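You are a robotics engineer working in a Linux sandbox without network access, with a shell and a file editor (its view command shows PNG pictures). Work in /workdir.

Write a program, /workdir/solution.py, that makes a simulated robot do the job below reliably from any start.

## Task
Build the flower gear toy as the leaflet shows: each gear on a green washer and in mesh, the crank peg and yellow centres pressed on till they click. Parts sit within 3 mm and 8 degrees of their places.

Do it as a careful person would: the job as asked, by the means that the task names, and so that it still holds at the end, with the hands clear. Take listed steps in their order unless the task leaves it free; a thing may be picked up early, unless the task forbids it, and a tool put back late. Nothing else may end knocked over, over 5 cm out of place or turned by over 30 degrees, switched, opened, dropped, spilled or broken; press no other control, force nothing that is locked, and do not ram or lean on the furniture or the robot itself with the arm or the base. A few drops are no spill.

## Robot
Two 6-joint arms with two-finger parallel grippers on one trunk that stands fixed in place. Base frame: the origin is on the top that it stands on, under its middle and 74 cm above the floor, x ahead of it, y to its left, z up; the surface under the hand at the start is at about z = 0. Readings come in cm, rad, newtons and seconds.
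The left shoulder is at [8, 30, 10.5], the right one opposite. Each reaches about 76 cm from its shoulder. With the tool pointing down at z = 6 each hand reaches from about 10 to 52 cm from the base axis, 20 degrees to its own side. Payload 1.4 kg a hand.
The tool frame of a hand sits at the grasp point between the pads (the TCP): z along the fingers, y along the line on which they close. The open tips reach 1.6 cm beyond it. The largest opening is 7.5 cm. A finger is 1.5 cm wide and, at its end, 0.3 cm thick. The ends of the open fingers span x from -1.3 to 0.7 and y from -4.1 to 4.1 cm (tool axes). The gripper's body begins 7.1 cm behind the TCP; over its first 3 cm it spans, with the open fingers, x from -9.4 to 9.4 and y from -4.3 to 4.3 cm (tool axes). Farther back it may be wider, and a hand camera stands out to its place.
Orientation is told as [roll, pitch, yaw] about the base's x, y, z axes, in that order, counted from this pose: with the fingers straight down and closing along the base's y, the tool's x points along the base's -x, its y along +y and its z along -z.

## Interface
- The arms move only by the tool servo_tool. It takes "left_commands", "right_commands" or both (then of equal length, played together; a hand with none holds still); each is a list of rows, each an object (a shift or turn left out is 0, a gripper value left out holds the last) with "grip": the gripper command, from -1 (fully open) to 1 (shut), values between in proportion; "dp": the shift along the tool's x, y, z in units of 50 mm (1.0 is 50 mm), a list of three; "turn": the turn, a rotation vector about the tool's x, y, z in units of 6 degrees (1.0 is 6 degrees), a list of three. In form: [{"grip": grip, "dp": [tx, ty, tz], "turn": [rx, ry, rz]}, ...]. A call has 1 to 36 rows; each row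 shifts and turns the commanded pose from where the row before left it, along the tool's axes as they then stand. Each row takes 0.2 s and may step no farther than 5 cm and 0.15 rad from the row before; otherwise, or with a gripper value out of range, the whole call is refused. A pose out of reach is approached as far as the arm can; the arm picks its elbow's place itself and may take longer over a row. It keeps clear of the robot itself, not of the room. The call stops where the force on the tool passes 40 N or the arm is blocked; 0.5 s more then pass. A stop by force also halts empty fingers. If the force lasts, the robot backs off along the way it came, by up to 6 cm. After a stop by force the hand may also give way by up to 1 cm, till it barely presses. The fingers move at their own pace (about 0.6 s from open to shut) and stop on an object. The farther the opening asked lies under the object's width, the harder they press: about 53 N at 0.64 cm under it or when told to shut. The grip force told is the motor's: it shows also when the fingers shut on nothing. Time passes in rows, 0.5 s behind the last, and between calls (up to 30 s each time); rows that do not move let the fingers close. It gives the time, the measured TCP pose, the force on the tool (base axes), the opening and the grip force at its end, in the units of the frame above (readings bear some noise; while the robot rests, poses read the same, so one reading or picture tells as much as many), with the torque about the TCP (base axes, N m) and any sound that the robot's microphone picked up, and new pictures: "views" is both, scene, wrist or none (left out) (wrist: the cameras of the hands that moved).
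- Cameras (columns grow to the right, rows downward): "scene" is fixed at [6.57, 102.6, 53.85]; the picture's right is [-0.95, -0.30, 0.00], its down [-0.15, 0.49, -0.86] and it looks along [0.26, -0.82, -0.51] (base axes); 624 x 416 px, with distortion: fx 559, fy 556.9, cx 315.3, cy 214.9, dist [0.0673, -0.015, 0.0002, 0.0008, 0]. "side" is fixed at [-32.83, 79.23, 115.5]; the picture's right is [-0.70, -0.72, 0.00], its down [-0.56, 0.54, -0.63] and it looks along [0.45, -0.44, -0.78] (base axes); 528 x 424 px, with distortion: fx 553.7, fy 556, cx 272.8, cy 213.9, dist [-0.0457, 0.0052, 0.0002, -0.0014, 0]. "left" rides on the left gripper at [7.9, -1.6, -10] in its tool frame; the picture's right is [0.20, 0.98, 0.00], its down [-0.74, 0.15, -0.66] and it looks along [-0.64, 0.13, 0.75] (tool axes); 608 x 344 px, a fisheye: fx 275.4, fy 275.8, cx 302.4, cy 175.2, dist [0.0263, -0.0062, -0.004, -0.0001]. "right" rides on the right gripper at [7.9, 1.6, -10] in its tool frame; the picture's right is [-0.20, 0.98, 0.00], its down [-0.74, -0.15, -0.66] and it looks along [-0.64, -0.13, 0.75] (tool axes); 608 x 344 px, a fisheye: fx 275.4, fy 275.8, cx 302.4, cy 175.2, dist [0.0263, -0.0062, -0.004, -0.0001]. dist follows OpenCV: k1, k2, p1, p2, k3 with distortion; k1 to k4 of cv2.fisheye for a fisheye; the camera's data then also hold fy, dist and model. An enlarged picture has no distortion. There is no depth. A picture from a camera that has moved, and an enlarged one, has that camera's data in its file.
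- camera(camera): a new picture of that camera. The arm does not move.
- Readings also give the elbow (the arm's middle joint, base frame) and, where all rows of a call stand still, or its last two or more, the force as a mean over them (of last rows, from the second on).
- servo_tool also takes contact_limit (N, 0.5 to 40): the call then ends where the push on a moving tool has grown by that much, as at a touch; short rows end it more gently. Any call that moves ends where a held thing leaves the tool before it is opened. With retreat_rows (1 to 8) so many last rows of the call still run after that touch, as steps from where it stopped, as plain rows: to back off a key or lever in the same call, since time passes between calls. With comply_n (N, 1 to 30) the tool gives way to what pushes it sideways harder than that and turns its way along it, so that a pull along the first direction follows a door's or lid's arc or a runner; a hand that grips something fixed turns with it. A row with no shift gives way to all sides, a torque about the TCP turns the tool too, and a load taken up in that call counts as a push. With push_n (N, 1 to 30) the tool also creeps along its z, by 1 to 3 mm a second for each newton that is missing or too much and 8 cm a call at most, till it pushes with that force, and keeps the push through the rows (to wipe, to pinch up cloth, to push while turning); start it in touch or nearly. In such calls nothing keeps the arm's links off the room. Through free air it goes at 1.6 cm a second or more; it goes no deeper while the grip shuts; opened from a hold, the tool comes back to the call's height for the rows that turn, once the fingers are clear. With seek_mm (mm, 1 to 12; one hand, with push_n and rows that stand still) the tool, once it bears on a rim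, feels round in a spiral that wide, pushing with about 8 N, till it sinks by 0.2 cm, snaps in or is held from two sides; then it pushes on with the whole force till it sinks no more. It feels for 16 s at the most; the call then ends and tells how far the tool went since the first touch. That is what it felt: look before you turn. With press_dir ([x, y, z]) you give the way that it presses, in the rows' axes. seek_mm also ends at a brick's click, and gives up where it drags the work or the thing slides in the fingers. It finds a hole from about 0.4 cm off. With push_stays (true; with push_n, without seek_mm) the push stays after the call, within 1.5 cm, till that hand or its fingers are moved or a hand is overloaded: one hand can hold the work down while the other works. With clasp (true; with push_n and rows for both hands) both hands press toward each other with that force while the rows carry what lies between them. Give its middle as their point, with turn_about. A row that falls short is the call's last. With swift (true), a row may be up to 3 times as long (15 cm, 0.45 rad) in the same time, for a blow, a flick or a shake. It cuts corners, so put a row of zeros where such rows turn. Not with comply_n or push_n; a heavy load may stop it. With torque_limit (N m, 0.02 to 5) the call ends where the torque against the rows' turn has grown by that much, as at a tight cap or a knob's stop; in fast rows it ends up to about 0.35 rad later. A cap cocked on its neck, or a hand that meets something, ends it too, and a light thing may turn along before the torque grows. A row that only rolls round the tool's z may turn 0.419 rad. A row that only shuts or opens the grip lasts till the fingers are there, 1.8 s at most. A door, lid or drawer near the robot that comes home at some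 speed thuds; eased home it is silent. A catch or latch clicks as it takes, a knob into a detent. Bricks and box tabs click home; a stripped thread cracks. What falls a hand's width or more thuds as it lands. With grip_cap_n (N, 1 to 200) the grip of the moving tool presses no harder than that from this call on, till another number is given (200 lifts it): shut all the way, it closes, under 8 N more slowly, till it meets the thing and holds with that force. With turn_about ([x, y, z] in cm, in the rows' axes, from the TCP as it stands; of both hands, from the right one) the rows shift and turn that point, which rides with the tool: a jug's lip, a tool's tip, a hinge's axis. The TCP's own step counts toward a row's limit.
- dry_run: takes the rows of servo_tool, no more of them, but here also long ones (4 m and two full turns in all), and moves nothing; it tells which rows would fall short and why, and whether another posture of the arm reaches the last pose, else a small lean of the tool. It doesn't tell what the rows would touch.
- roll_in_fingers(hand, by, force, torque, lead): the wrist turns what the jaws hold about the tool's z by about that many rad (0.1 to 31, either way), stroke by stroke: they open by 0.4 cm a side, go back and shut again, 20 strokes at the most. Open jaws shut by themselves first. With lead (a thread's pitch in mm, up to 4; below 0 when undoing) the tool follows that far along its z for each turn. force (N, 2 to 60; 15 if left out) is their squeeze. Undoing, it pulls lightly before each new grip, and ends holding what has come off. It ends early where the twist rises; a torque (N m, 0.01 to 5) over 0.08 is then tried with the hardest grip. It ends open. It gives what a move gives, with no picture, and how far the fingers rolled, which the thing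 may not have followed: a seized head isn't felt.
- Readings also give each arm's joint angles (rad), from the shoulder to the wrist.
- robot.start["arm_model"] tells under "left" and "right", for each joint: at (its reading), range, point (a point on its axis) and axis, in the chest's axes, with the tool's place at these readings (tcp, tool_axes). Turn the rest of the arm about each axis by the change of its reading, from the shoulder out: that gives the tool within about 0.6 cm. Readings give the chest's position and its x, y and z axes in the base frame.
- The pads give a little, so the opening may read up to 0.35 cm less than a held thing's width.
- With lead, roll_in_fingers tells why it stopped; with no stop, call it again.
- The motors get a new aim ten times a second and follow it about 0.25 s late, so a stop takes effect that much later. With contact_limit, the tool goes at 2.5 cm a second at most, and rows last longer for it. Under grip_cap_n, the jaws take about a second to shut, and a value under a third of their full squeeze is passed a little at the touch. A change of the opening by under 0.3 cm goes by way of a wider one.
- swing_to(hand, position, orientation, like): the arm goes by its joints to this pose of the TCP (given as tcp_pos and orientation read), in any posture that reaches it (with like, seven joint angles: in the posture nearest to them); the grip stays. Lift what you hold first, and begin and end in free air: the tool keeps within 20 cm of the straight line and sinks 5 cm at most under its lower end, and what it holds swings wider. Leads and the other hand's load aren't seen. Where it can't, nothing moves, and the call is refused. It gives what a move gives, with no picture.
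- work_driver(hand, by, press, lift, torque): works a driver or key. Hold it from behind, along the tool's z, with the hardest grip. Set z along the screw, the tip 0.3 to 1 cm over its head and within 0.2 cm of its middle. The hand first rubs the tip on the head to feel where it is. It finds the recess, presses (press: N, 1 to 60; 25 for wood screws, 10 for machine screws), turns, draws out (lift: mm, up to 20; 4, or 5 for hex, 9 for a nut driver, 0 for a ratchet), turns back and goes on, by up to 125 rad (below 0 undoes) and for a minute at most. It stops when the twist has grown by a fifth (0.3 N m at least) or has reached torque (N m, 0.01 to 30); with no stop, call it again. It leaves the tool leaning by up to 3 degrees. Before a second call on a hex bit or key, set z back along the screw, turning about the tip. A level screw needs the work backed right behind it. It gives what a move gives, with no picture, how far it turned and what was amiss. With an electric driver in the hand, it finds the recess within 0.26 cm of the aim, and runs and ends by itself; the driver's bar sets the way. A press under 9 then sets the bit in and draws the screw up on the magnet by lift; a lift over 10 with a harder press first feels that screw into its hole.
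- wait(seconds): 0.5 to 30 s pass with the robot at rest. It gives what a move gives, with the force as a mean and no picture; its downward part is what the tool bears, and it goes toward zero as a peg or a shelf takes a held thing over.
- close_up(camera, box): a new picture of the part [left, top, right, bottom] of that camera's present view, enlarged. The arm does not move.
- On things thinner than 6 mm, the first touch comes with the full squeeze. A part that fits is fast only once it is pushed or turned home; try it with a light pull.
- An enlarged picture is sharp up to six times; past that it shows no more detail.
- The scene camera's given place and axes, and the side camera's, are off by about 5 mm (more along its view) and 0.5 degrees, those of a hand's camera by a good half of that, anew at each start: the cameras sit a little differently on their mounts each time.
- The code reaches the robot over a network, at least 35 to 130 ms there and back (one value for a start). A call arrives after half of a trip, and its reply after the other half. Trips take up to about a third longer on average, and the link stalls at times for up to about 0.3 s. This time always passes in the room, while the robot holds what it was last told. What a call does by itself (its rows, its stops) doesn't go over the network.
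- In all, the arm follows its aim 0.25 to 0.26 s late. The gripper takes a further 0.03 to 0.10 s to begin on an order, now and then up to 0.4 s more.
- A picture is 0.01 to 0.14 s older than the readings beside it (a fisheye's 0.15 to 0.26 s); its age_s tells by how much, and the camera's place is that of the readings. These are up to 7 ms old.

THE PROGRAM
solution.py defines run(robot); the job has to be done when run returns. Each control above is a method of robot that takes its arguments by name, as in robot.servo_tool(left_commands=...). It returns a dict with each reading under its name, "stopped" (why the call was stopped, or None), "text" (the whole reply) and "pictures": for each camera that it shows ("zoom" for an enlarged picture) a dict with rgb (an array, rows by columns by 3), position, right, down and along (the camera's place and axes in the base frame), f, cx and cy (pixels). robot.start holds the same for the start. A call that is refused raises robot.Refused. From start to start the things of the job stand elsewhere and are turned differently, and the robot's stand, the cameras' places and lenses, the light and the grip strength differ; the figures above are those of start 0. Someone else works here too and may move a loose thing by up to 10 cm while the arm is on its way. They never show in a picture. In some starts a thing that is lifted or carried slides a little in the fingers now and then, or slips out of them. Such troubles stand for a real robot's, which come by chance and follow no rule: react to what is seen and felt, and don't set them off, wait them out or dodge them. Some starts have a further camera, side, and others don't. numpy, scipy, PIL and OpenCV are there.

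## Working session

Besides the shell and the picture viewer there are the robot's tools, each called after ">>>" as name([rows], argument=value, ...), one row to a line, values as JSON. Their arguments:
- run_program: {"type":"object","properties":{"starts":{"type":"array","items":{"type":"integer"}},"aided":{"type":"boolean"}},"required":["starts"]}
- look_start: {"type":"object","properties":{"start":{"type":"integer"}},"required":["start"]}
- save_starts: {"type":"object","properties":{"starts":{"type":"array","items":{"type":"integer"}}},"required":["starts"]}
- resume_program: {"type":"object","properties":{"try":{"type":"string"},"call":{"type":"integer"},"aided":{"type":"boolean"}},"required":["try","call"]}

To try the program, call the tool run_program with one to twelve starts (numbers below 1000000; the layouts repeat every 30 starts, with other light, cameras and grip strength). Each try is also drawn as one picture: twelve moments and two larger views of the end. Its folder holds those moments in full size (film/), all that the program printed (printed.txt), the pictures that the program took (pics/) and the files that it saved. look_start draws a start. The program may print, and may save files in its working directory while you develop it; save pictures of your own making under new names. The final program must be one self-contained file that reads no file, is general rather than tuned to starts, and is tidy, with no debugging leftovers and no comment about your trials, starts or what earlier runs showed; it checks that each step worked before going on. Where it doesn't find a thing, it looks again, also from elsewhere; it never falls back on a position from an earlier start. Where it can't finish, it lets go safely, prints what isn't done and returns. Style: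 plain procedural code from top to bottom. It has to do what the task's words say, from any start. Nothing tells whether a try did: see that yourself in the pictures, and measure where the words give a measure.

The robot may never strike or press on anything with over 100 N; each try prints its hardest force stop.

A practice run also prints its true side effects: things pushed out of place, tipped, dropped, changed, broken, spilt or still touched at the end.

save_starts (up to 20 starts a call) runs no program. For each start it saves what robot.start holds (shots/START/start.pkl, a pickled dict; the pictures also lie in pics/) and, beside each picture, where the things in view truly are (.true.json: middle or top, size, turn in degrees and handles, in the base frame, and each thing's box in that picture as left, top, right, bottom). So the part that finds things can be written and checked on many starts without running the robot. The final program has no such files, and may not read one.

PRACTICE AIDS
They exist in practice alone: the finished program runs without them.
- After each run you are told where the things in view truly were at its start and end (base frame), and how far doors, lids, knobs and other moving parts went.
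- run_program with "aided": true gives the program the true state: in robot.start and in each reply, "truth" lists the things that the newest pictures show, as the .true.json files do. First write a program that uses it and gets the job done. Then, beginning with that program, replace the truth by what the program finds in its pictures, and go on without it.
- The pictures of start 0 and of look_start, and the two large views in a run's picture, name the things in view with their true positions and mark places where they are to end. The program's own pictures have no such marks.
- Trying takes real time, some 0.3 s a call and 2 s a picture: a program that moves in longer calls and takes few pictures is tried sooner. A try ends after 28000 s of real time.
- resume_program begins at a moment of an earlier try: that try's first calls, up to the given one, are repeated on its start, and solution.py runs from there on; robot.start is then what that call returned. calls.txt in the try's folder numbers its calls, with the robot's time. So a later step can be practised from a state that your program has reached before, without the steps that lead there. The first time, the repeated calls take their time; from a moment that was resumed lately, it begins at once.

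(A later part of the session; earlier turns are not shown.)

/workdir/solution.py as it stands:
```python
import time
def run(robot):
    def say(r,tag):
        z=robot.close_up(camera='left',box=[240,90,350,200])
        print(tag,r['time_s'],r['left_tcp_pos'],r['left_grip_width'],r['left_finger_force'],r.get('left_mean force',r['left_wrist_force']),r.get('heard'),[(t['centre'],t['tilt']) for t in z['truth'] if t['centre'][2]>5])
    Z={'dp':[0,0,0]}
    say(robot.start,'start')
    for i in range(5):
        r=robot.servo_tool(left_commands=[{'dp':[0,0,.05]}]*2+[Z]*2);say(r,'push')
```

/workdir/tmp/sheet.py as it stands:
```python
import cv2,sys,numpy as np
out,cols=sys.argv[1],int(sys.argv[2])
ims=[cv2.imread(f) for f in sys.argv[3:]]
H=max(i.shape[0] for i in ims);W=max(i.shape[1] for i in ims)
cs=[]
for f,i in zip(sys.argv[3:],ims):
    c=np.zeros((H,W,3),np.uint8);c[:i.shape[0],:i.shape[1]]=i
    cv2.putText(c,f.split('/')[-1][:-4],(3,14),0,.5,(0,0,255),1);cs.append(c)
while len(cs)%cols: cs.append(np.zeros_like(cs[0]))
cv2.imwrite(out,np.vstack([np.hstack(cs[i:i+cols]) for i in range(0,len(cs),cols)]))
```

```bash
cd /workdir; cat src/d_arm.py; cat tmp/dbg.py tmp/mk.sh
```

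```text
# ---------------------------------------------------------------- the arms

def arm_of(start, hand, terms):
    """An arm's dimensions. In its plane a point is the complex number height + i * reach."""
    model = start['arm_model'][hand]
    sign = np.sign(model['axis'][0][2])
    arm = SimpleNamespace(name=hand, side=-sign, terms=terms, signs=np.array([sign, 1, 1, 1, -sign, -sign]))
    q = angles(arm, model['at'])
    arm.low, arm.high = np.sort([angles(arm, ends) for ends in np.array(model['range']).T], axis=0)
    points = np.array(model['point'])[JOINTS] + start['chest position']
    axes = FLIP[:3, :3] @ model['tool_axes']
    pivot = points[5] + axes[2] * ((points[4] - points[5]) @ axes[2])
    arm.base = np.r_[points[0, :2], 0]
    arm.tool = axes @ (np.array(model['tcp']) + start['chest position'] - pivot)
    chain = (np.vstack([points[1:4], pivot]) - arm.base) @ spin(2, q[0])
    chain = chain[:, 2] + 1j * chain[:, 0]
    arm.links = np.r_[chain[0], np.diff(chain) * np.exp(-1j * np.cumsum(q[1:4]))]
    arm.q, arm.way = angles(arm, start[hand + '_joint angles']), np.zeros(6)
    arm.aim = arm.q.copy()
    read = frame(Rotation.from_euler('xyz', start[hand + '_orientation']).as_matrix(), start[hand + '_tcp_pos'])
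    arm.mount = inverse(read) @ camera_pose(start['pictures'][hand])
    arm.opening = start[hand + '_grip_width']
    arm.held = None
    return arm


def angles(arm, reading):
    return (np.array(reading)[JOINTS] - [0, 0, 0, 0, np.pi / 2, 0]) * arm.signs


def skeleton(arm, q):
    """Shoulder, elbow, wrist and the hand's pivot."""
    pitch = np.concatenate([np.zeros_like(q[..., :1]), np.cumsum(q[..., 1:4], -1)], -1)
    chain = np.cumsum(arm.links * np.exp(1j * pitch), -1)
    return arm.base + np.stack([chain.imag * np.cos(q[..., :1]), chain.imag * np.sin(q[..., :1]), chain.real], -1)


def forward(arm, q):
    rotation = spin(2, q[..., 0]) @ spin(1, q[..., 1:4].sum(-1) - np.pi) @ spin(0, q[..., 4]) @ spin(2, q[..., 5])
    return frame(rotation, skeleton(arm, q)[..., 3, :] + rotation @ arm.tool)


def backward(arm, pose):
    """The joint angles for a hand pose; beyond the arm's reach the elbow is stretched."""
    pivot = pose[..., :3, 3] - pose[..., :3, :3] @ arm.tool - arm.base
    heading = np.arctan2(pivot[..., 1], pivot[..., 0])
    local = spin(2, -heading) @ pose[..., :3, :3]
    pitch = np.arctan2(local[..., 0, 2], local[..., 2, 2]) + np.pi
    shoulder, upper, fore, last = arm.links
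    span = pivot[..., 2] + 1j * np.hypot(pivot[..., 0], pivot[..., 1]) - shoulder - last * np.exp(1j * pitch)
    cosine = (np.abs(span) ** 2 - abs(upper) ** 2 - abs(fore) ** 2) / (2 * abs(upper) * abs(fore))
    elbow = np.arccos(np.clip(cosine, -1, 1)) + np.angle(upper / fore)
    lift = np.angle(span / (upper + fore * np.exp(1j * elbow)))
    return np.stack([heading, lift, elbow, pitch - lift - elbow, -np.arcsin(np.clip(local[..., 1, 2], -1, 1)),
                     np.arctan2(local[..., 1, 0], local[..., 1, 1])], -1)


def bend(arm, state, q, way):
    """How far the links stand from what the motors read: offsets, sag under weight and play."""
    terms = state[arm.terms]
    pitch = np.r_[0, np.cumsum(q[1:4])]
    reach = (arm.links * np.exp(1j * pitch)).imag
    lever = np.cumsum(reach[::-1])[::-1] - arm.tool[2] * np.sin(pitch[3])
    load = np.r_[0, lever[1:], -arm.tool[2] * np.sin(q[4]), 0] / 30
    return terms[OFFSET] + terms[DRIFT] + terms[SAG] * load + terms[PLAY] * way


def hand_pose(job, arm, state=None):
    state = job.state if state is None else state
    return forward(arm, arm.q + bend(arm, state, arm.q, arm.way))


def mount_pose(job, arm, state=None):
    state = job.state if state is None else state
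    return arm.mount @ twist(state[arm.terms][MOUNT])


def eye_pose(job, arm, state=None):
    return hand_pose(job, arm, state) @ mount_pose(job, arm, state)


def lying(state, slot, z=0.0):
    x, y, yaw = state[slot]
    return flat(x, y, z, yaw)


# ---------------------------------------------------------------- the estimator

def begin(robot):
    job = SimpleNamespace(robot=robot, reply=robot.start, state=np.zeros(66))
    job.arms = [arm_of(robot.start, hand, slice(6 + 30 * i, 36 + 30 * i)) for i, hand in enumerate(HANDS)]
    spread = np.r_[[0.05] * 6, DRIFT_SIZE, [0.01] * 6, [0.002] * 6, [0.4] * 3, [0.006] * 3]
    job.doubt = np.diag(np.r_[[1.0] * 6, spread, spread] ** 2)
    for arm in job.arms:
        job.state[arm.terms][PLAY] = -PLAY_WIDTH * [1, 0.3, 0.3, 0.7, 0.7, 0.5]
    job.shapes = {kind: shape_of(kind) for kind in ('board', *HEIGHT)}
    return job


def forget(job, slot, value, spread):
    job.state[slot] = value
    job.doubt[slot, :] = job.doubt[:, slot] = 0
    job.doubt[slot, slot] = np.diag(np.square(spread))


def correct(job, misses, noise):
    """An iterated Kalman step that drives misses(state), whose covariance is noise, towards zero."""
    state = job.state
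    for _ in range(3):
        jacobian = slopes(misses, state)
        gain = job.doubt @ jacobian.T @ np.linalg.inv(jacobian @ job.doubt @ jacobian.T + noise)
        state = job.state - gain @ (misses(state) + jacobian @ (job.state - state))
    keep = np.eye(len(state)) - gain @ jacobian
    job.state, job.doubt = state, keep @ job.doubt @ keep.T + gain @ noise @ gain.T


def expected(job, arm, slot):
    """The pose in which a hand's camera should see the board or the part, and its covariance."""
    def seen(state):
        return inverse(eye_pose(job, arm, state)) @ lying(state, slot)

    guess = seen(job.state)
    jacobian = slopes(lambda state: untwist(inverse(guess) @ seen(state)), job.state)
    return guess, jacobian @ job.doubt @ jacobian.T + np.eye(6) * 1e-8


def absorb(job, arm, slot, guess, doubt, found, floor):
    """Take a fit that was made with (guess, doubt) as its prior into the state."""
    knowledge = np.linalg.inv(found.doubt) - np.linalg.inv(doubt) + np.eye(6) * 1e-3
    noise = np.linalg.inv(knowledge)
    beyond = noise @ np.linalg.solve(doubt, untwist(inverse(guess) @ found.pose))
    correct(job, lambda state: untwist(inverse(found.pose) @ inverse(eye_pose(job, arm, state)) @ lying(state, slot))
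            - beyond, noise + np.diag(np.square(floor)))


# ---------------------------------------------------------------- motion

def take(job, reply):
    """Take in a reply's readings. The drift of an arm's joints is forgotten as they move."""
    job.reply = reply
    for arm in job.arms:
        q = angles(arm, reply[arm.name + '_joint angles'])
        change = q - arm.q
        arm.q, arm.way = q, np.clip(arm.way + change / PLAY_WIDTH, -1, 1)
        arm.opening = reply[arm.name + '_grip_width']
        if np.abs(change).max() > 1e-6:
            drift = np.arange(len(job.state))[arm.terms][DRIFT]
            kept = 0.85 * np.exp(-np.abs(change).max() / 0.3)
            job.state[drift] *= kept
            job.doubt[drift, :] *= kept
            job.doubt[:, drift] *= kept
            job.doubt[drift, drift] += (1 - kept ** 2) * DRIFT_SIZE ** 2
        if arm.name in reply.get('pictures', {}):
            picture = reply['pictures'][arm.name]
            arm.picture = balanced(picture, colour_gain(picture))
    return reply


def aim_for(job, arm, pose, since=None):
    """The joint aim that brings the hand to a true pose, allowing for play and friction."""
    true = backward(arm, pose)
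    now = arm.q + bend(arm, job.state, arm.q, arm.way)
    change = true - (now if since is None else backward(arm, since))
    way = np.sign(change)
    aim = true - bend(arm, job.state, true - (now - arm.q), way) + FRICTION_LAG * way
    if since is None:
        aim = np.where(np.abs(change) < [0.0006, 0.0007, 0.0008, 0.0012, 0.0015, 0.006], arm.aim, aim)
    return aim


def rows_between(start, end, pace):
    """Rows that take the tool along a straight line between two hand poses."""
    step = inverse(start @ FLIP) @ end @ FLIP
    turn = untwist(step)[3:]
    count = int(max(1, np.ceil(np.linalg.norm(step[:3, 3]) / pace), np.ceil(np.linalg.norm(turn) / 0.14)))
    rows = []
    for i in range(count):
        shift = twist(np.r_[0, 0, 0, -turn * i / count])[:3, :3] @ step[:3, 3] / count
        rows.append({'dp': (shift / 5).tolist(), 'turn': (np.degrees(turn) / count / 6).tolist()})
    return rows


def servo(job, arm, rows, **options):
    reply = take(job, job.robot.servo_tool(**{arm.name + '_commands': rows}, **options))
    return reply


def steer(job, arm, aims, pace=3.0, rest=0, opening=None, look=False, **options):
    """Go through joint aims in straight lines. Returns False if the move was stopped."""
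    poses = [forward(arm, aim) for aim in [arm.aim, *aims]]
    rows = [row for a, b in zip(poses, poses[1:]) for row in rows_between(a, b, pace)]
    rows += [{'dp': [0, 0, 0]} for _ in range(rest + 2 * look)]
    if opening is not None:
        rows[0]['grip'] = float(np.clip(1 - 2 * opening / WIDEST, -1, 1))
    while rows:
        batch, rows = rows[:36], rows[36:]
        reply = servo(job, arm, batch, **options, **({'views': 'wrist'} if look and not rows else {}))
        if reply['stopped']:
            trace('stopped', reply['stopped'])
            return False
    if aims:
        arm.aim = aims[-1]
    return True


def move(job, arm, *poses, **options):
    """Take the hand through true poses."""
    aims = [aim_for(job, arm, pose, since) for since, pose in zip((None, *poses), poses)]
    return steer(job, arm, aims, **options)


def close_up(job, arm, point, half):
    """An enlarged picture round a point, given in the camera's frame, at least half cm to each side."""
    height, width = arm.picture['rgb'].shape[:2]
    size = int(np.clip(half * arm.picture['f'] / np.linalg.norm(point), 52, height // 2))
    x, y = np.clip(pixels(arm.picture, point), size, [width - size, height - size]).astype(int).tolist()
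    reply = job.robot.close_up(camera=arm.name, box=[x - size, y - size, x + size, y + size])
    return balanced(reply['pictures']['zoom'], arm.picture['gain'])


import pickle, os
np.set_printoptions(precision=2, suppress=True, linewidth=200)
TRACE = []
DRAW = [True]
def trace(tag, *a):
    n = len(TRACE)
    if tag == 'sight':
        kind, picture, found, guess = a
        d = untwist(inverse(guess) @ found.pose)
        print('  #%d sight %s len %.1f share %.2f noise %.2f d' % (n, kind, found.length, found.share, getattr(found, 'noise', 0)), d[:3] * 10, np.degrees(d[3:]))
        TRACE.append((tag, kind, {k: v for k, v in picture.items() if k != 'image'}, found.pose, guess, found.length, found.share))
    elif tag == 'tips':
        picture, spots, pred = a
        print('  #%d tips' % n, (spots - pred).ravel())
        TRACE.append((tag, {k: v for k, v in picture.items() if k != 'image'}, spots, pred))
    else:
        print('  ', tag, *a)
def dump():
    pickle.dump(TRACE, open('trace.pkl', 'wb'))
def say(job, arm, tag):
    r = job.reply; h = arm.name
    extra = {k: v for k, v in r.items() if not k.startswith(('left', 'right', 'chest')) and k not in ('truth', 'pictures', 'text', 'time_s', 'stopped')}
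    print(tag, r['time_s'], 'w', r[h + '_grip_width'], 'F', r.get(h + '_mean force', r[h + '_wrist_force']), r['stopped'] or '', extra or '')
#!/bin/bash
# usage: mk.sh experiment.py
cd /workdir; cat src/[a-e]_*.py tmp/dbg.py "$@" > solution.py; python3 -m py_compile solution.py
```

```bash
cd /workdir; cat tmp/x1.py; cat tmp/tr.py; cat tmp/lays.py; cat tmp/shape2.py | head -60
```

```text
GRIP_Z = {WASHER: 0.15, CENTRE: 0.2, PEG: 1.9, **dict.fromkeys(GEARS, DISC + 0.15)}
WIDTH = {WASHER: 3.2, CENTRE: 2.0, PEG: 1.4, **dict.fromkeys(GEARS, 2.0)}
def hand_at(p, yaw):
    return flat(*p, yaw) @ frame(position=-TIP_MIDDLE)
def heading(arm, p): return np.arctan2(p[1] - arm.base[1], p[0] - arm.base[0])
def sync(job, arm, pose):
    aim = aim_for(job, arm, pose); M = forward(arm, aim)
    take(job, job.robot.swing_to(hand=arm.name, position=M[:3, 3].tolist(), orientation=Rotation.from_matrix(M[:3, :3]).as_euler('xyz').tolist()))
    arm.aim = aim
def up(job, arm, z=9):
    M = hand_pose(job, arm); M[2, 3] = max(M[2, 3], z + 1.6); return M
def calibrate(job, arm):
    B = lying(job.state, BOARD); c = B[:3, 3]; az = heading(arm, c)
    for k, (dy, z, op) in enumerate(((0, 11, 7), (-1, 9, 3), (1, 8, 7))):
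        f = np.array([np.cos(az + dy), np.sin(az + dy), 0])
        move(job, arm, hand_at(c - f * 3 + [0, 0, z], az + dy), opening=op, look=True, rest=1)
        see_board(job, arm)
        if k < 2: print('tips ok', see_fingertips(job, arm))
    print('state', job.state[:3], 'off', np.degrees(job.state[arm.terms][OFFSET]), 'mount', job.state[arm.terms][MOUNT])
def turns_of(kind): return np.arange(8) * np.pi / 4 / FOLDS[kind] if FOLDS[kind] else [0]
def blob(job, arm, kind, p):
    E = eye_pose(job, arm)
    pose, score = locate(arm.picture, job.shapes[kind], inverse(E) @ flat(*p[:2]), 10, turns_of(kind), .1)
    print('   locate', score, (E @ pose)[:2, 3]); return E @ pose
def measure(job, arm, kind):
    guess, _ = expected(job, arm, PART)
    pic = close_up(job, arm, moved(guess, [0, 0, HEIGHT[kind] / 2]), max(RADIUS[kind], HEIGHT[kind] / 3) + 1)
    return sight(job, arm, pic, kind, PART, 3)
def in_hand(job, arm, guess, doubt):
    kind = arm.held
    pic = close_up(job, arm, moved(guess, [0, 0, HEIGHT[kind] / 2]), max(RADIUS[kind], HEIGHT[kind] / 3) + .6)
    found = fit(pic, job.shapes[kind], guess, doubt); trace('sight', kind, pic, found, guess)
    arm.grip = found.pose
    G = mount_pose(job, arm) @ found.pose
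    print('   in hand', G[:3, 3], np.degrees(untwist(G)[3:]), 'sd mm', np.sqrt(np.diag(found.doubt))[:3] * 10)
def pick(job, arm, kind, p, dyaw=0):
    yaw = heading(arm, p) + dyaw; f = np.array([np.cos(yaw), np.sin(yaw), 0]); p = np.r_[p[:2], 0]
    move(job, arm, up(job, arm), hand_at(p - f * 2 + [0, 0, 9], yaw), hand_at(p - f * 2 + [0, 0, HEIGHT[kind] + 2.5], yaw), opening=7.5, look=True)
    P = blob(job, arm, kind, p)
    forget(job, PART, [*P[:2, 3], yaw_of(P)], [.15, .15, .08]); measure(job, arm, kind)
    if kind == WASHER: yaw += wrapped(job.state[5] + np.pi / 2 - yaw, np.pi / 5)
    at = lambda dz: hand_at([*job.state[3:5], GRIP_Z[kind] + dz], yaw) @ flat(-.15 if kind == WASHER else .1, 0)
    move(job, arm, at(HEIGHT[kind] - GRIP_Z[kind] + 1), at(.5), opening=WIDTH[kind] + 2.2, pace=1, look=True)
    measure(job, arm, kind)
    move(job, arm, at(0), pace=.5, rest=1)
    print('   grasp err mm', untwist(inverse(at(0)) @ hand_pose(job, arm))[:3] * 10)
    steer(job, arm, [], opening=0, rest=7, grip_cap_n=25); say(job, arm, 'closed'); assert arm.opening > 1
    guess, doubt = expected(job, arm, PART); arm.held = kind
    G = mount_pose(job, arm) @ guess; print('   grasp', G[:3, 3], np.degrees(untwist(G)[3:]))
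    G[1, 3] = 0; guess = inverse(mount_pose(job, arm)) @ G
    move(job, arm, at(3), pace=1, look=True); say(job, arm, 'lifted')
    in_hand(job, arm, guess, np.diag([.15, .15, .1, .03, .03, .1]) ** 2)
def held_in_board(job, arm):
    return inverse(lying(job.state, BOARD)) @ eye_pose(job, arm) @ arm.grip
def hand_for(job, arm, spot, yaw):
    G = mount_pose(job, arm) @ arm.grip
    return flat(*moved(lying(job.state, BOARD), spot), yaw + yaw_of(G)) @ inverse(G)
def report(job, arm, tag, xy):
    H = held_in_board(job, arm); say(job, arm, '%s err mm %s z %.2f tilt %.1f' % (tag, (H[:2, 3] - xy) * 10, H[2, 3], np.degrees(tilt_of(H))))
    return apart(H[:2, 3], xy)
def align(job, arm, xy, top, yaw):
    move(job, arm, up(job, arm), hand_for(job, arm, [*xy, 9], yaw), hand_for(job, arm, [*xy, top + .5], yaw), look=True)
    see_board(job, arm); in_hand(job, arm, arm.grip, np.diag([.1, .1, .1, .03, .03, .05]) ** 2); report(job, arm, 'over', xy)
    for i in range(3):
        move(job, arm, hand_for(job, arm, [*xy, top + .2], yaw), look=True); see_board(job, arm)
        if report(job, arm, 'align', xy) < .06: break
def check(job, arm, xy, tag):
    steer(job, arm, [], look=True); see_board(job, arm); report(job, arm, tag, xy)
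    in_hand(job, arm, arm.grip, np.diag([.1, .1, .1, .03, .03, .05]) ** 2); report(job, arm, tag + '+', xy)
def release(job, arm):
    kind = arm.held
    steer(job, arm, [], opening=WIDTH[kind] + 1.2, rest=4); arm.held = None; say(job, arm, 'opened')
    move(job, arm, up(job, arm, 7), pace=1.5); sync(job, arm, up(job, arm, 9)); steer(job, arm, [], look=True, opening=7.5, rest=2); see_board(job, arm)
    print('   truth', [(t['name'], moved(inverse(lying(job.state, BOARD)), t['centre']), t['tilt']) for t in job.reply['truth'] if t['centre'][2] > 2.2])
def place(job, arm, i):
    kind = arm.held; xy = AXLES[i]; yaw = heading(arm, moved(lying(job.state, BOARD), [*xy, 0]))
    align(job, arm, xy, AXLE_TOP, yaw)
    end = BOARD_TOP + {WASHER: 0, CENTRE: 2.8}.get(kind, .9)
    move(job, arm, hand_for(job, arm, [*xy, AXLE_SHOULDER - .3], yaw), pace=.3, rest=2); report(job, arm, 'down1', xy)
    check(job, arm, xy, 'look1')
    if kind != CENTRE and held_in_board(job, arm)[2, 3] < AXLE_SHOULDER - .1:
        move(job, arm, hand_for(job, arm, [*xy, end + .1], yaw), pace=.5, rest=2); report(job, arm, 'down2', xy)
    else:
        servo(job, arm, [{'dp': [0, 0, 0]}] * 5, push_n=15, seek_mm=4); report(job, arm, 'seek', xy)
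        arm.aim = arm.q.copy()
    check(job, arm, xy, 'look2')
    release(job, arm)
def T_(job, p):
    return min((t['centre'] for t in job.robot.camera(camera='side')['truth'] if t['name'] == 'leaf washer' and t['centre'][2] < 1), key=lambda c: apart(c, p))
def run(robot):
    job = begin(robot); T = robot.start['truth']; b = [t for t in T if t['name'] == 'gear board'][0]
    forget(job, BOARD, [*b['centre'][:2], np.radians(b['yaw'])], [.1, .1, .01])
    L, R = job.arms
    try:
        sync(job, L, hand_at([30, 30, 11], 0)); calibrate(job, L)
        pick(job, L, WASHER, [17, 11]); place(job, L, 0)
        pick(job, L, WASHER, T_(job,[45, 12]), -1.2); place(job, L, 1)
        pick(job, L, 'red', [22, 41], .5); place(job, L, 0)
        pick(job, L, CENTRE, [16, -2]); place(job, L, 0)
    finally:
        dump()
import sys,pickle,glob,cv2,numpy as np
sys.path.insert(0,'/workdir')
ns={'trace':lambda *a:0};exec(''.join(open(f).read() for f in sorted(glob.glob('/workdir/src/[a-e]_*.py'))),ns);globals().update(ns)
def drawn(t,n):
    if t[0]=='tips':
        im=t[1]['rgb'][:,:,::-1].copy()
        for u in t[2]: cv2.circle(im,tuple(np.round(u).astype(int)),3,(0,255,255),1)
    else:
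        _,kind,pic,pose=t[:4];im=pic['rgb'][:,:,::-1].copy();sh=shape_of(kind) if kind!='stud' else stud_shape()
        P,D,C=outline(sh,inverse(pose)[:3,3],4*np.linalg.norm(pose[:3,3])/pic['f'])
        ok,e,_=edges(balanced(pic,pic['gain']),pose,P,D,C,3)
        for u,o in zip(pixels(pic,moved(pose,P)),ok): cv2.circle(im,tuple(np.round(u).astype(int)),1 if im.shape[0]>400 else 0,(0,255,255) if o else (255,0,0),-1)
    cv2.putText(im,'#%d'%n,(5,20),0,.7,(0,0,255),2);return im
if __name__=='__main__':
    T=pickle.load(open(glob.glob('/workdir/runs/%s*/trace.pkl'%sys.argv[1])[0],'rb'))
    ims=[drawn(T[int(n)],int(n)) for n in sys.argv[2:]]
    rows=[]
    for i in range(0,len(ims),3):
        r=ims[i:i+3];H=max(x.shape[0] for x in r);c=np.zeros((H,608*3,3),np.uint8)
        for k,x in enumerate(r): c[:x.shape[0],608*k:608*k+x.shape[1]]=x[:,:608]
        rows.append(c)
    im=np.vstack(rows)[:,:608*min(3,len(ims))];cv2.imwrite('/workdir/tmp/a.png',cv2.resize(im,None,fx=.75,fy=.75,interpolation=cv2.INTER_AREA) if len(ims)>3 else im)
import json,glob,numpy as np
def things(s):
    T={}
    for f in glob.glob(f'/workdir/shots/{s}/pics/*.true.json'):
        for t in json.load(open(f))['things']: T[(t['name'],tuple(t['centre']))]=t
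    return list(T.values())
if __name__=='__main__':
  for s in range(30):
    T=things(s);b=[t for t in T if t['name']=='gear board'][0]
    o='%2d B(%.0f,%.0f,%d)'%(s,*b['centre'][:2],b['yaw'])
    for n in ('leaf washer','petal gear','crank peg','flower centre'):
        o+=' %s:'%n.split()[1][0].upper()+''.join('(%.0f,%.0f)'%tuple(t['centre'][:2]) for t in T if t['name']==n)
    print(o)
from shape import *
V=pickle.load(open('tmp/shape.pkl','rb'))
def joint(make,g,keys,views,zs=.04,rounds=6):
    for rd in range(rounds):
        sh=make(g);A=np.eye(len(keys))*100;bb=np.zeros(len(keys));meds=[];dz=[]
        for v in views:
            v.setdefault('M0',v['M']);D=v.get('D',np.diag([.15,.15,zs,.003,.003,.1])**2)
            f=fit(v['pic'],sh,v['M0'],D,start=v['M'],reach=.12);M=v['M']=f.pose;pic=v['pic'];eye=inverse(M)[:3,3]
            P,Tn,C=outline(sh,eye,.03);ok,e,n=edges(pic,M,P,Tn,C,5)
            if ok.sum()<20: continue
            ALL=np.vstack([s[2] for s in sh]);P=P[ok];e=e[ok];n=n[ok]
            res=lambda M,P:((pixels(pic,moved(M,P))-e)*n).sum(1)
            r=res(M,P);Jp=slopes(lambda x:res(M@twist(x),P),np.zeros(6))
            near=np.argmin(((P[:,None]-ALL[None])**2).sum(2),1);Jg=[]
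            for k in keys:
                dV=np.vstack([s[2] for s in make({**g,k:g[k]+1e-4})])-ALL;Jg.append((res(M,P+dV[near])-r)/1e-4)
            Jg=np.array(Jg).T;sg=max(1.5*np.median(np.abs(r)),.2);w=1/(1+(r/sg/2)**2)**2/sg**2/6;meds.append(np.median(abs(r)))
            x0=untwist(inverse(v['M0'])@M);Di=np.linalg.inv(D);dz.append(x0[2])
            Hp=Jp.T@(Jp*w[:,None])+Di;Cc=Jg.T@(Jp*w[:,None])
            A+=Jg.T@(Jg*w[:,None])-Cc@np.linalg.solve(Hp,Cc.T);bb+=Jg.T@(w*r)-Cc@np.linalg.solve(Hp,Jp.T@(w*r)+Di@x0)
        for k,x in zip(keys,-np.linalg.solve(A,bb)): g[k]+=np.clip(x,-.05,.05)
    print(views[0]['kind'],len(views),' '.join('%s=%.3f(%.3f)'%(k,g[k],s) for k,s in zip(keys,np.sqrt(np.diag(np.linalg.inv(A))))),'med',np.round(meds,2),'dz',np.round(dz,2))
    return g
def cyl(kind): return lambda g:[(kind,0,lathe([(g['r']-g['b'],0),(g['r'],g['b']),(g['r'],g['h']-g['cz']),(g['r']-g['c'],g['h'])],count=64))]
def wash(g): return [(WASHER,0,s) for s in [lathe([(.8,0),(.8,.8)])]+[lathe([(-g['b'],0),(0,g['b']),(0,g['z1']),(-g['c']*.3,g['z1']+(g['h']-g['z1'])*.7),(-g['c'],g['h'])],g['rx'],g['ry'],x=g['R']-g['rx'],yaw=k*2*np.pi/5,count=32) for k in range(5)]]
def gear(kind):
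    n=TEETH[kind]
    return lambda g:[(kind,0,s) for s in [lathe([(n/4-g['rd'],0),(n/4-g['rd'],g['h'])],count=48),lathe([(g['rh'],g['h']),(g['rh'],1.9)],count=48)]+[lathe([(-g['b'],0),(0,g['b']),(0,g['h']-g['c']),(-g['c'],g['h'])],g['ta'],g['tb'],x=n/4+g['R']-g['ta'],yaw=k*2*np.pi/n,count=24) for k in range(n)]]
if __name__=='__main__':
    sel=lambda k:[v for v in V if v['kind']==k]
    joint(cyl(CENTRE),dict(r=1.,b=.03,h=1.2,cz=.2,c=.15),['r','b','cz','c'],sel(CENTRE))
    joint(cyl(PEG),dict(r=.7,b=.03,h=3.4,cz=.1,c=.1),['r','b','h','c'],sel(PEG))
    joint(wash,dict(b=.05,z1=.55,h=.87,c=.3,rx=.67,ry=.67,R=1.75),['b','z1','c','rx','ry','R'],sel(WASHER))
    for k in GEARS:
        if sel(k): joint(gear(k),dict(rd=.59,h=.75,rh=1.,b=.03,c=.05,ta=.69,tb=.322,R=.35),['rd','h','b','ta','tb','R']+(['rh'] if TEETH[k]==8 else []),sel(k))
```

View /workdir/start0/pics/000_scene.png

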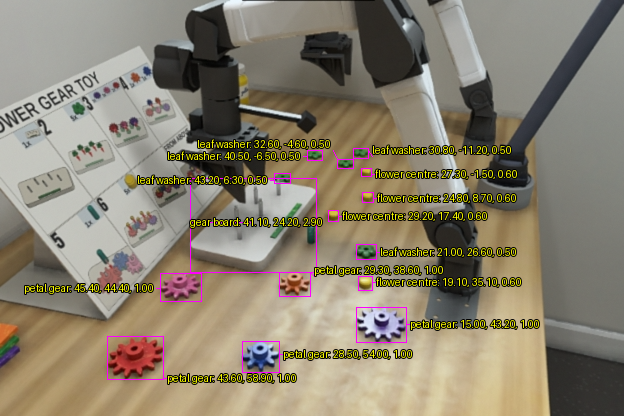

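```bash
cd /workdir; python3 tmp/lays.py; ls runs/013_start9 runs/013_start9/pics | head -100; cat runs/013_start9/calls.txt | tail -40; cat shots/9/pics/*side.true.json | head -c 2500
```

```text
 0 B(41,24,-93) W:(21,27)(31,-11)(43,6)(33,-5)(40,-6) G:(44,59)(28,54)(45,44)(29,39)(15,43) P: C:(25,9)(27,-2)(19,-16)(19,35)(29,17)
 1 B(30,18,-91) W:(21,-0)(33,-17)(48,-17)(22,-9)(31,-26) G:(46,53)(31,42)(15,44)(16,35)(30,61) P: C:(15,25)(34,-0)(29,2)(41,12)(36,-7)
 2 B(31,12,-90) W:(48,19)(32,-27)(49,-13)(31,-6)(49,6) G:(38,50)(12,14)(36,32)(15,46)(19,33) P: C:(40,-10)(57,-4)(40,23)(36,-14)(25,-23)
 3 B(32,3,-91) W:(44,9)(21,-15)(28,-18)(18,-3)(43,-15) G:(41,30)(10,11)(32,42)(41,20)(29,26) P: C:(45,-1)(20,7)(46,-29)(30,-28)(16,-25)
 4 B(32,6,-90) W:(17,-1)(29,-20)(48,-18)(32,-33)(7,-15) G:(27,46)(16,10)(44,24)(46,9)(20,28) P: C:(34,-26)(42,-0)(39,-17)(46,-11)(30,-13)
 5 B(31,-15,-45) W:(55,-28)(41,-34)(62,-35)(27,-48)(53,-52) G:(19,8)(17,-27)(16,19)(13,-7)(3,-15) P: C:(28,-29)(38,-48)(52,-23)(47,-46)(38,-2)
 6 B(32,16,-90) W:(33,-6)(37,-14)(18,-10)(46,3)(18,-18) G:(33,45)(24,37)(46,27)(14,19)(45,47) P: C:(27,-18)(21,12)(43,-19)(16,13)(43,16)
 7 B(34,23,-2) W:(15,11)(47,12)(25,-5)(44,-12)(34,1) G:(39,60)(25,39)(45,36)(18,60)(12,47) P: C:(16,29)(9,-1)(15,3)(48,4)(22,9)
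 8 B(29,4,-87) W:(52,-13)(43,15)(28,-23)(17,-9)(47,-24) G:(44,32)(34,43)(26,29)(42,22)(5,12) P: C:(40,-3)(34,-24)(27,-13)(16,-29)(48,-3)
 9 B(32,6,-90) W:(17,11)(30,-20)(43,-18)(45,12)(20,-22) G:(22,41)(7,11)(44,-3)(14,23)(40,29) P:(16,4) C:(16,-2)(23,-10)(39,-12)(31,-28)
10 B(22,1,-90) W:(14,-25)(9,3)(2,-18)(9,-16)(19,-18) G:(16,25)(27,36)(7,13)(35,8)(34,20) P: C:(17,-33)(28,-21)(34,-34)(39,-25)(10,-9)
11 B(33,-6,-86) W:(45,2)(44,-23)(28,-28)(14,-25)(49,-6) G:(41,36)(29,14)(37,20)(47,24)(12,5) P: C:(31,-41)(45,-32)(34,-28)(19,-23)(18,-15)
12 B(33,-2,-93) W:(20,-12)(33,-26)(51,-30)(42,-20)(26,-20) G:(34,37)(38,26)(49,34)(31,28)(13,7) P: C:(13,-18)(44,-5)(27,-40)(19,-32)(18,-18)
13 B(23,2,-170) W:(40,-37)(35,-18)(17,-28)(44,2)(10,-12) G:(36,44)(30,28)(51,33)(43,12)(14,19) P: C:(38,-31)(39,-13)(40,-18)(33,14)(30,-32)
14 B(31,-7,-93) W:(33,-25)(12,1)(41,-35)(18,11)(25,-36) G:(38,23)(5,11)(24,19)(34,12)(32,34) P: C:(42,-12)(16,-4)(20,-21)(15,-34)(31,-38)
15 B(31,-1,-89) W:(34,-40)(47,-16)(8,-7)(25,-26)(15,-4) G:(39,41)(44,14)(27,41)(45,2)(14,5) P: C:(26,-34)(42,-14)(40,-23)(20,-10)(43,-5)
16 B(26,10,-90) W:(27,-9)(37,2)(22,-26)(13,22)(6,11) G:(19,35)(36,50)(44,40)(42,14)(39,24) P: C:(25,-15)(36,13)(12,-1)(9,3)(35,-15)
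17 B(35,23,92) W:(2,-13)(24,-15)(19,15)(36,4)(44,-16) G:(44,58)(27,64)(21,48)(21,30)(4,46) P: C:(10,0)(17,23)(48,3)(13,15)(27,6)
18 B(33,27,-92) W:(15,-2)(24,0)(14,-11)(50,-4)(35,2) G:(45,55)(22,54)(12,52)(13,41)(18,29) P: C:(44,12)(49,5)(22,16)(50,23)(20,-4)
19 B(25,8,-140) W:(46,10)(33,-1)(-4,-22)(17,-20)(4,-10) G:(49,39)(36,23)(50,17)(24,36)(17,21) P: C:(11,-6)(7,6)(27,-25)(-9,17)(11,-12)
20 B(28,-10,-89) W:(39,-46)(13,-18)(31,-50)(14,-12)(21,-38) G:(42,22)(4,14)(28,23)(29,11)(14,8) P: C:(39,-23)(39,-32)(34,-40)(32,-36)(42,-10)
21 B(32,2,-86) W:(14,-1)(33,-19)(16,-28)(22,5)(18,-9) G:(30,44)(14,17)(40,26)(23,26)(50,36) P: C:(43,10)(19,-4)(43,3)(46,-8)(22,-16)
22 B(31,9,-86) W:(46,13)(27,-16)(45,-3)(9,-3)(46,-19) G:(28,32)(17,25)(24,49)(42,31)(9,45) P: C:(36,-18)(28,-10)(11,-18)(20,-11)(20,-5)
23 B(35,22,0) W:(11,-16)(37,5)(25,-10)(55,-17)(34,-22) G:(21,41)(20,53)(35,47)(31,36)(19,8) P: C:(19,-16)(40,10)(26,7)(44,-3)(49,-12)
24 B(32,11,-90) W:(42,-7)(13,-3)(25,-12)(18,3)(33,-17) G:(29,55)(32,28)(40,31)(25,38)(7,15) P: C:(13,-22)(59,-13)(46,7)(20,12)(48,-14)
25 B(32,16,-90) W:(17,21)(20,-0)(35,-6)(23,-12)(43,-10) G:(46,46)(26,35)(46,23)(26,47)(16,46) P: C:(38,-1)(12,19)(15,-4)(18,-25)(44,6)
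26 B(30,-16,-92) W:(42,-15)(12,-16)(34,-46)(13,-38)(43,-38) G:(18,-7)(38,10)(31,23)(55,15)(13,8) P: C:(42,-31)(24,-48)(17,-23)(49,-38)(20,-14)
27 B(32,26,-90) W:(39,-16)(43,22)(44,9)(32,4)(21,18) G:(43,63)(19,30)(16,59)(14,38)(39,49) P: C:(25,-1)(30,-10)(46,29)(32,-1)(34,9)
28 B(32,16,-90) W:(34,-8)(16,-0)(24,-12)(19,6)(16,16) G:(42,38)(28,55)(44,16)(32,36)(22,35) P: C:(38,-27)(41,-14)(27,-18)(32,-2)(35,-22)
29 B(26,-6,178) W:(28,-38)(46,-29)(41,-38)(36,-44)(22,-31) G:(19,25)(50,17)(55,10)(34,13)(12,11) P: C:(20,-44)(29,-22)(43,-21)(31,-17)(44,-13)
runs/013_start9:
calls.txt
film
film.png
pics
printed.txt
solution.py
trace.pkl

runs/013_start9/pics:
000_left.json
000_left.png
000_right.json
000_right.png
000_scene.json
000_scene.png
000_side.json
000_side.png
002_left.json
002_left.png
003_zoom.json
003_zoom.png
004_left.json
004_left.png
006_zoom.json
006_zoom.png
007_left.json
007_left.png
008_left.json
008_left.png
010_zoom.json
010_zoom.png
011_left.json
011_left.png
012_zoom.json
012_zoom.png
016_left.json
016_left.png
017_zoom.json
017_zoom.png
018_left.json
018_left.png
019_zoom.json
019_zoom.png
021_left.json
021_left.png
022_left.json
022_left.png
023_left.json
023_left.png
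026_left.json
026_left.png
027_zoom.json
027_zoom.png
029_left.json
029_left.png
030_zoom.json
030_zoom.png
035_left.json
035_left.png
037_side.json
037_side.png
038_left.json
038_left.png
039_zoom.json
039_zoom.png
040_left.json
040_left.png
042_zoom.json
042_zoom.png
046_left.json
046_left.png
047_zoom.json
047_zoom.png
048_left.json
048_left.png
050_zoom.json
050_zoom.png
051_left.json
051_left.png
053_left.json
053_left.png
054_zoom.json
054_zoom.png
057_left.json
057_left.png
058_zoom.json
058_zoom.png
063_left.json
063_left.png
064_left.json
064_left.png
066_zoom.json
066_zoom.png
067_left.json
067_left.png
068_zoom.json
068_zoom.png
072_left.json
072_left.png
58 93.7 s servo_tool
59 93.8 s close_up
60 98.4 s servo_tool
61 98.7 s close_up
62 100.3 s servo_tool
63 101.8 s servo_tool
64 103.2 s servo_tool
65 106.0 s servo_tool
66 107.0 s servo_tool
67 107.3 s close_up
68 124.7 s servo_tool
69 125.7 s servo_tool
70 126.0 s close_up
71 128.2 s servo_tool
72 129.0 s servo_tool
73 130.0 s swing_to
74 131.7 s servo_tool
75 135.1 s servo_tool
76 135.3 s close_up
77 138.1 s servo_tool
78 138.2 s close_up
79 139.8 s servo_tool
80 143.0 s servo_tool
81 145.1 s servo_tool
82 145.2 s close_up
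83 148.8 s servo_tool
84 149.2 s close_up
85 150.6 s servo_tool
86 152.1 s servo_tool
87 153.6 s servo_tool
88 156.5 s servo_tool
89 157.6 s servo_tool
90 158.0 s close_up
91 175.1 s servo_tool
92 176.2 s servo_tool
93 176.5 s close_up
94 178.3 s servo_tool
95 179.3 s servo_tool
96 180.2 s swing_to
97 182.0 s servo_tool
{"time_s": 0.0, "things": [{"name": "gear board", "centre": [32.0, 6.0, 2.9], "size": [26.0, 13.2, 5.8], "yaw": -90.0, "tilt": 0, "foot_top_z": [0.0, 5.8], "box": [195, 182, 275, 258]}, {"name": "leaf washer", "centre": [17.3, 10.9, 0.5], "size": [3.3, 3.4, 0.9], "yaw": 120.0, "tilt": 0, "foot_top_z": [0.0, 0.9], "box": [245, 256, 258, 268]}, {"name": "petal gear", "centre": [22.3, 41.2, 1.0], "size": [6.7, 6.7, 1.9], "yaw": 146.0, "tilt": 0, "foot_top_z": [0.0, 1.9], "box": [122, 315, 154, 342]}, {"name": "leaf washer", "centre": [29.9, -19.8, 0.5], "size": [3.3, 3.4, 0.9], "yaw": 112.0, "tilt": 0, "foot_top_z": [0.0, 0.9], "box": [291, 171, 303, 182]}, {"name": "petal gear", "centre": [7.0, 11.1, 1.0], "size": [4.7, 4.7, 1.9], "yaw": -15.0, "tilt": 0, "foot_top_z": [0.0, 1.9], "box": [273, 278, 293, 296]}, {"name": "leaf washer", "centre": [43.0, -17.6, 0.5], "size": [3.3, 3.4, 0.9], "yaw": 119.0, "tilt": 0, "foot_top_z": [0.0, 0.9], "box": [252, 155, 264, 165]}, {"name": "petal gear", "centre": [44.1, -2.9, 1.0], "size": [5.7, 5.5, 1.9], "yaw": 96.0, "tilt": 0, "foot_top_z": [0.0, 1.9], "box": [208, 175, 229, 191]}, {"name": "leaf washer", "centre": [45.4, 11.7, 0.5], "size": [3.3, 3.4, 0.9], "yaw": 138.0, "tilt": 0, "foot_top_z": [0.0, 0.9]}, {"name": "petal gear", "centre": [13.8, 22.7, 1.0], "size": [4.7, 4.7, 1.9], "yaw": 151.0, "tilt": 0, "foot_top_z": [0.0, 1.9]}, {"name": "leaf washer", "centre": [20.2, -22.2, 0.5], "size": [3.3, 3.4, 0.9], "yaw":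 121.0, "tilt": 0, "foot_top_z": [0.0, 0.9], "box": [324, 183, 336, 194]}, {"name": "petal gear", "centre": [39.7, 29.2, 1.0], "size": [6.7, 6.7, 1.9], "yaw": -26.0, "tilt": 0, "foot_top_z": [0.0, 1.9], "box": [120, 244, 148, 267]}, {"name": "flower centre", "centre": [15.7, -2.3, 0.6], "size": [2.0, 2.0, 1.2], "yaw": 35.0, "tilt": 0, "foot_top_z": [0.0, 1.2], "box": [290, 232, 298, 240]}, {"name": "flower centre", "centre": [23.4, -10.3, 0.6], "size": [2.0, 2.0, 1.2], "yaw": 24.0, "tilt": 0, "foot_top_z": [0.0, 1.2], "box": [288, 201, 296, 209]}, {"name": "flower centre", "centre": [38.7, -11.9, 0.6], "size": [2.0, 2.0, 1.2], "yaw": -23.0, "tilt": 0, "foot_top_z": [0.0, 1.2], "box": [252, 172, 259, 179]}, {"name": "flower centre", "centre": [31.0, -28.0, 0.6], "size": [2.0, 2.0, 1.2], "yaw": -70.0, "tilt": 0, "foot_top_z": [0.0, 1.2], "box": [310, 158, 317, 165]}, {"name": "crank peg", "centre": [16.1, 3.5, 1.7], "size": [1.4, 1.4, 3.4], "yaw": -6.0, "tilt": 0, "foot_top_z": [0.0, 3.4], "box": [274, 238
```

```bash
cd /workdir; ls runs/013_start9/pics | tail -40 | tr '\n' ' '; python3 tmp/sheet.py tmp/a.png 3 runs/013_start9/pics/{002_left,048_left,064_left,066_zoom,067_left,072_left,083_left,086_left,089_left}.png; cat runs/013_start9/printed.txt | tail -60
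```

```text
083_zoom.json 083_zoom.png 086_left.json 086_left.png 087_zoom.json 087_zoom.png 091_left.json 091_left.png 093_left.json 093_left.png 094_zoom.json 094_zoom.png 095_left.json 095_left.png 096_zoom.json 096_zoom.png 100_left.json 100_left.png 101_zoom.json 101_zoom.png 102_left.json 102_left.png 104_zoom.json 104_zoom.png 105_left.json 105_left.png 106_left.json 106_left.png 107_left.json 107_left.png 109_left.json 109_left.png 111_zoom.json 111_zoom.png 114_left.json 114_left.png 115_zoom.json 115_zoom.png 119_left.json 119_left.png    in hand [ 0.02 -0.6  -2.48] [  0.25   0.32 -36.46] sd mm [0.1  0.09 0.18]
  #32 sight board len 95.5 share 0.82 noise 0.20 d [-1.36  2.37 -0.76] [0.14 0.11 0.28]
  #33 sight red len 16.6 share 0.50 noise 1.14 d [-0.1  -0.03  0.14] [ 0.03 -0.13 -0.  ]
   in hand [ 0.01 -0.59 -2.47] [  0.23   0.19 -36.47] sd mm [0.09 0.08 0.16]
over err mm [ 2.48 -3.39] z 6.32 tilt 0.7 98.4 w 3.27 F [0.11, -0.44, 1.0]  
  #34 sight board len 93.0 share 0.80 noise 0.20 d [ 0.92 -1.86 -0.03] [-0.17 -0.01 -0.25]
align err mm [-1.13  0.35] z 6.02 tilt 0.1 100.3 w 3.27 F [-0.59, -0.05, 0.49]  
  #35 sight board len 97.1 share 0.83 noise 0.21 d [ 0.47 -1.03 -0.26] [-0.07  0.1  -0.14]
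align err mm [-0.49  1.7 ] z 5.89 tilt 0.2 101.8 w 3.27 F [0.18, 0.1, 0.19]  
  #36 sight board len 93.6 share 0.80 noise 0.21 d [0.19 0.89 0.84] [ 0.17 -0.05  0.06]
align err mm [0.29 0.83] z 6.01 tilt 0.3 103.2 w 3.27 F [1.66, -0.34, -0.71]  
down1 err mm [0.55 0.09] z 5.29 tilt 0.4 106.0 w 3.27 F [0.28, -0.35, 6.18]  
  #37 sight board len 92.5 share 0.79 noise 0.21 d [-0.22 -0.59 -0.81] [-0.11  0.12 -0.03]
look1 err mm [0.7  0.54] z 5.35 tilt 0.5 107.0 w 3.27 F [0.2, -0.18, 5.74]  
  #38 sight red len 16.2 share 0.49 noise 1.11 d [ 0.04  0.03 -0.03] [0.09 0.03 0.02]
   in hand [ 0.02 -0.59 -2.47] [  0.33   0.2  -36.45] sd mm [0.09 0.08 0.16]
look1+ err mm [0.72 0.59] z 5.34 tilt 0.5 107.0 w 3.27 F [0.2, -0.18, 5.74]  
seek err mm [1.09 1.65] z 5.26 tilt 0.8 124.7 w 3.27 F [-0.02, -0.02, 9.61]  {'the left tool went since the first touch': [0.05, -0.02, -0.03]}
  #39 sight board len 96.9 share 0.83 noise 0.24 d [ 0.68  1.27 -0.17] [ 0.17 -0.05  0.07]
look2 err mm [0.49 0.66] z 5.28 tilt 0.9 125.7 w 3.27 F [1.82, -0.66, 10.26]  
  #40 sight red len 15.6 share 0.47 noise 1.19 d [-0.06 -0.15  0.19] [-0.52  0.11 -0.16]
   in hand [ 0.01 -0.6  -2.45] [ -0.14   0.46 -36.61] sd mm [0.09 0.08 0.17]
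look2+ err mm [0.49 0.5 ] z 5.30 tilt 1.2 125.7 w 3.27 F [1.82, -0.66, 10.26]  
opened 128.2 w 3.32 F [0.72, -0.02, -0.03]  
  #41 sight board len 94.3 share 0.82 noise 0.20 d [-1.13 -0.99 -0.55] [-0.16  0.17  0.04]
   truth [('gear board', array([-0.01,  0.1 ,  2.9 ]), 0), ('leaf washer', array([-8.11, -0.4 ,  2.8 ]), 0), ('petal gear', array([-8.01, -0.4 ,  4.2 ]), 0), ('leaf washer', array([-3.71,  2.2 ,  2.8 ]), 0)]
   locate 0.8074711561203003 [15.8 -2.7]
  #42 sight yellow len 6.3 share 0.78 noise 1.07 d [ 0.99 -0.41 -1.08] [0.22 0.03 3.28]
  #43 sight yellow len 6.2 share 0.78 noise 0.67 d [-2.34  0.45 -0.32] [ 0.14  0.17 -0.84]
   grasp err mm [-0.25 -0.07  3.33]
closed 143.0 w 1.85 F [0.66, 0.24, 4.22]  
   grasp [-0.07  0.11 -2.14] [ 0.25 -0.27 74.91]
lifted 145.1 w 1.85 F [0.31, 0.61, -1.55]  
  #44 sight yellow len 5.4 share 0.67 noise 1.40 d [ 1.49 -0.49 -0.99] [0.96 0.19 4.8 ]
   in hand [ 0.02  0.13 -2.24] [ 0.94  0.52 79.71] sd mm [0.12 0.26 0.32]
  #45 sight board len 101.2 share 0.87 noise 0.20 d [ 1.04 -0.56 -0.76] [-0.12 -0.1  -0.1 ]
  #46 sight yellow len 4.1 share 0.50 noise 0.80 d [-0.59 -0.    0.01] [ 1.17  0.79 -0.1 ]
   in hand [ 0.01  0.07 -2.24] [ 1.38  2.   79.62] sd mm [0.09 0.21 0.22]
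over err mm [ 1.97 -1.72] z 6.07 tilt 1.3 148.8 w 1.85 F [-0.05, -0.21, 1.16]  
  #47 sight board len 101.4 share 0.87 noise 0.20 d [-0.66  0.64  0.32] [ 0.18  0.13 -0.08]
align err mm [ 0.07 -2.43] z 5.68 tilt 0.5 150.6 w 1.85 F [2.07, -1.14, 0.64]  
  #48 sight board len 101.6 share 0.87 noise 0.20 d [-0.26  0.28  0.16] [0.06 0.02 0.09]
align err mm [-0.2  -2.75] z 5.78 tilt 0.5 152.1 w 1.85 F [-0.14, -0.03, -1.67]  
  #49 sight board len 101.4 share 0.87 noise 0.20 d [-0.52  0.51 -0.03] [0.02 0.02 0.13]
align err mm [ 0.24 -1.8 ] z 5.85 tilt 0.3 153.6 w 1.85 F [-1.0, 0.46, -1.77]  
down1 err mm [ 0.51 -1.01] z 5.30 tilt 0.1 156.5 w 1.84 F [0.11, -0.17, 6.05]  
  #50 sight board len 101.4 share 0.86 noise 0.20 d [ 0.58 -0.36 -0.19] [-0.01  0.01 -0.1 ]
look1 err mm [-0.01 -0.8 ] z 5.32 tilt 0.1 157.6 w 1.84 F [0.24, -0.44, 5.71]  
  #51 sight yellow len 4.2 share 0.52 noise 0.75 d [ 0.05 -0.02  0.28] [ 0.03 -0.76  0.21]
   in hand [ 0.01  0.08 -2.21] [ 1.91  1.37 79.8 ] sd mm [0.08 0.22 0.23]
look1+ err mm [-0.04 -0.76] z 5.35 tilt 0.8 157.6 w 1.84 F [0.24, -0.44, 5.71]  
seek err mm [-0.21 -1.71] z 5.16 tilt 3.5 175.1 w 1.83 F [-0.66, 0.61, 9.95]  {'the left tool went since the first touch': [-0.04, 0.01, -0.14]}
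  #52 sight board len 100.3 share 0.85 noise 0.20 d [ 1.81 -0.44  0.08] [-0.04 -0.32 -0.1 ]
look2 err mm [-1.17 -1.69] z 5.19 tilt 3.8 176.2 w 1.83 F [1.06, -0.05, 10.91]  
  #53 sight yellow len 3.6 share 0.44 noise 0.51 d [0.02 0.37 1.4 ] [-1.17 -0.68 -0.9 ]
   in hand [-0.02  0.09 -2.07] [ 1.41  0.   78.91] sd mm [0.09 0.15 0.16]
look2+ err mm [-1.35 -1.93] z 5.33 tilt 3.4 176.2 w 1.83 F [1.06, -0.05, 10.91]  
opened 178.3 w 3.21 F [0.62, 0.37, 2.51]  
  #54 sight board len 85.6 share 0.74 noise 0.20 d [-1.02  1.19 -0.07] [0.1  0.05 0.08]
   truth [('gear board', array([-0. ,  0.1,  2.9]), 0), ('leaf washer', array([-8.1 , -0.42,  2.8 ]), 0), ('petal gear', array([-8.  , -0.42,  4.2 ]), 0), ('leaf washer', array([-3.71,  2.19,  2.8 ]), 0), ('flower centre', array([-8.79, -5.52,  3.2 ]), 90)][ WARN:0@0.193] global loadsave.cpp:275 findDecoder imread_('runs/013_start9/pics/083_left.png'): can't open/read file: check file path/integrity
[ WARN:0@0.220] global loadsave.cpp:275 findDecoder imread_('runs/013_start9/pics/089_left.png'): can't open/read file: check file path/integrity
Traceback (most recent call last):
  File "/workdir/tmp/sheet.py", line 4, in <module>
    H=max(i.shape[0] for i in ims);W=max(i.shape[1] for i in ims)
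  File "/workdir/tmp/sheet.py", line 4, in <genexpr>
    H=max(i.shape[0] for i in ims);W=max(i.shape[1] for i in ims)
          ^^^^^^^
AttributeError: 'NoneType' object has no attribute 'shape'
```

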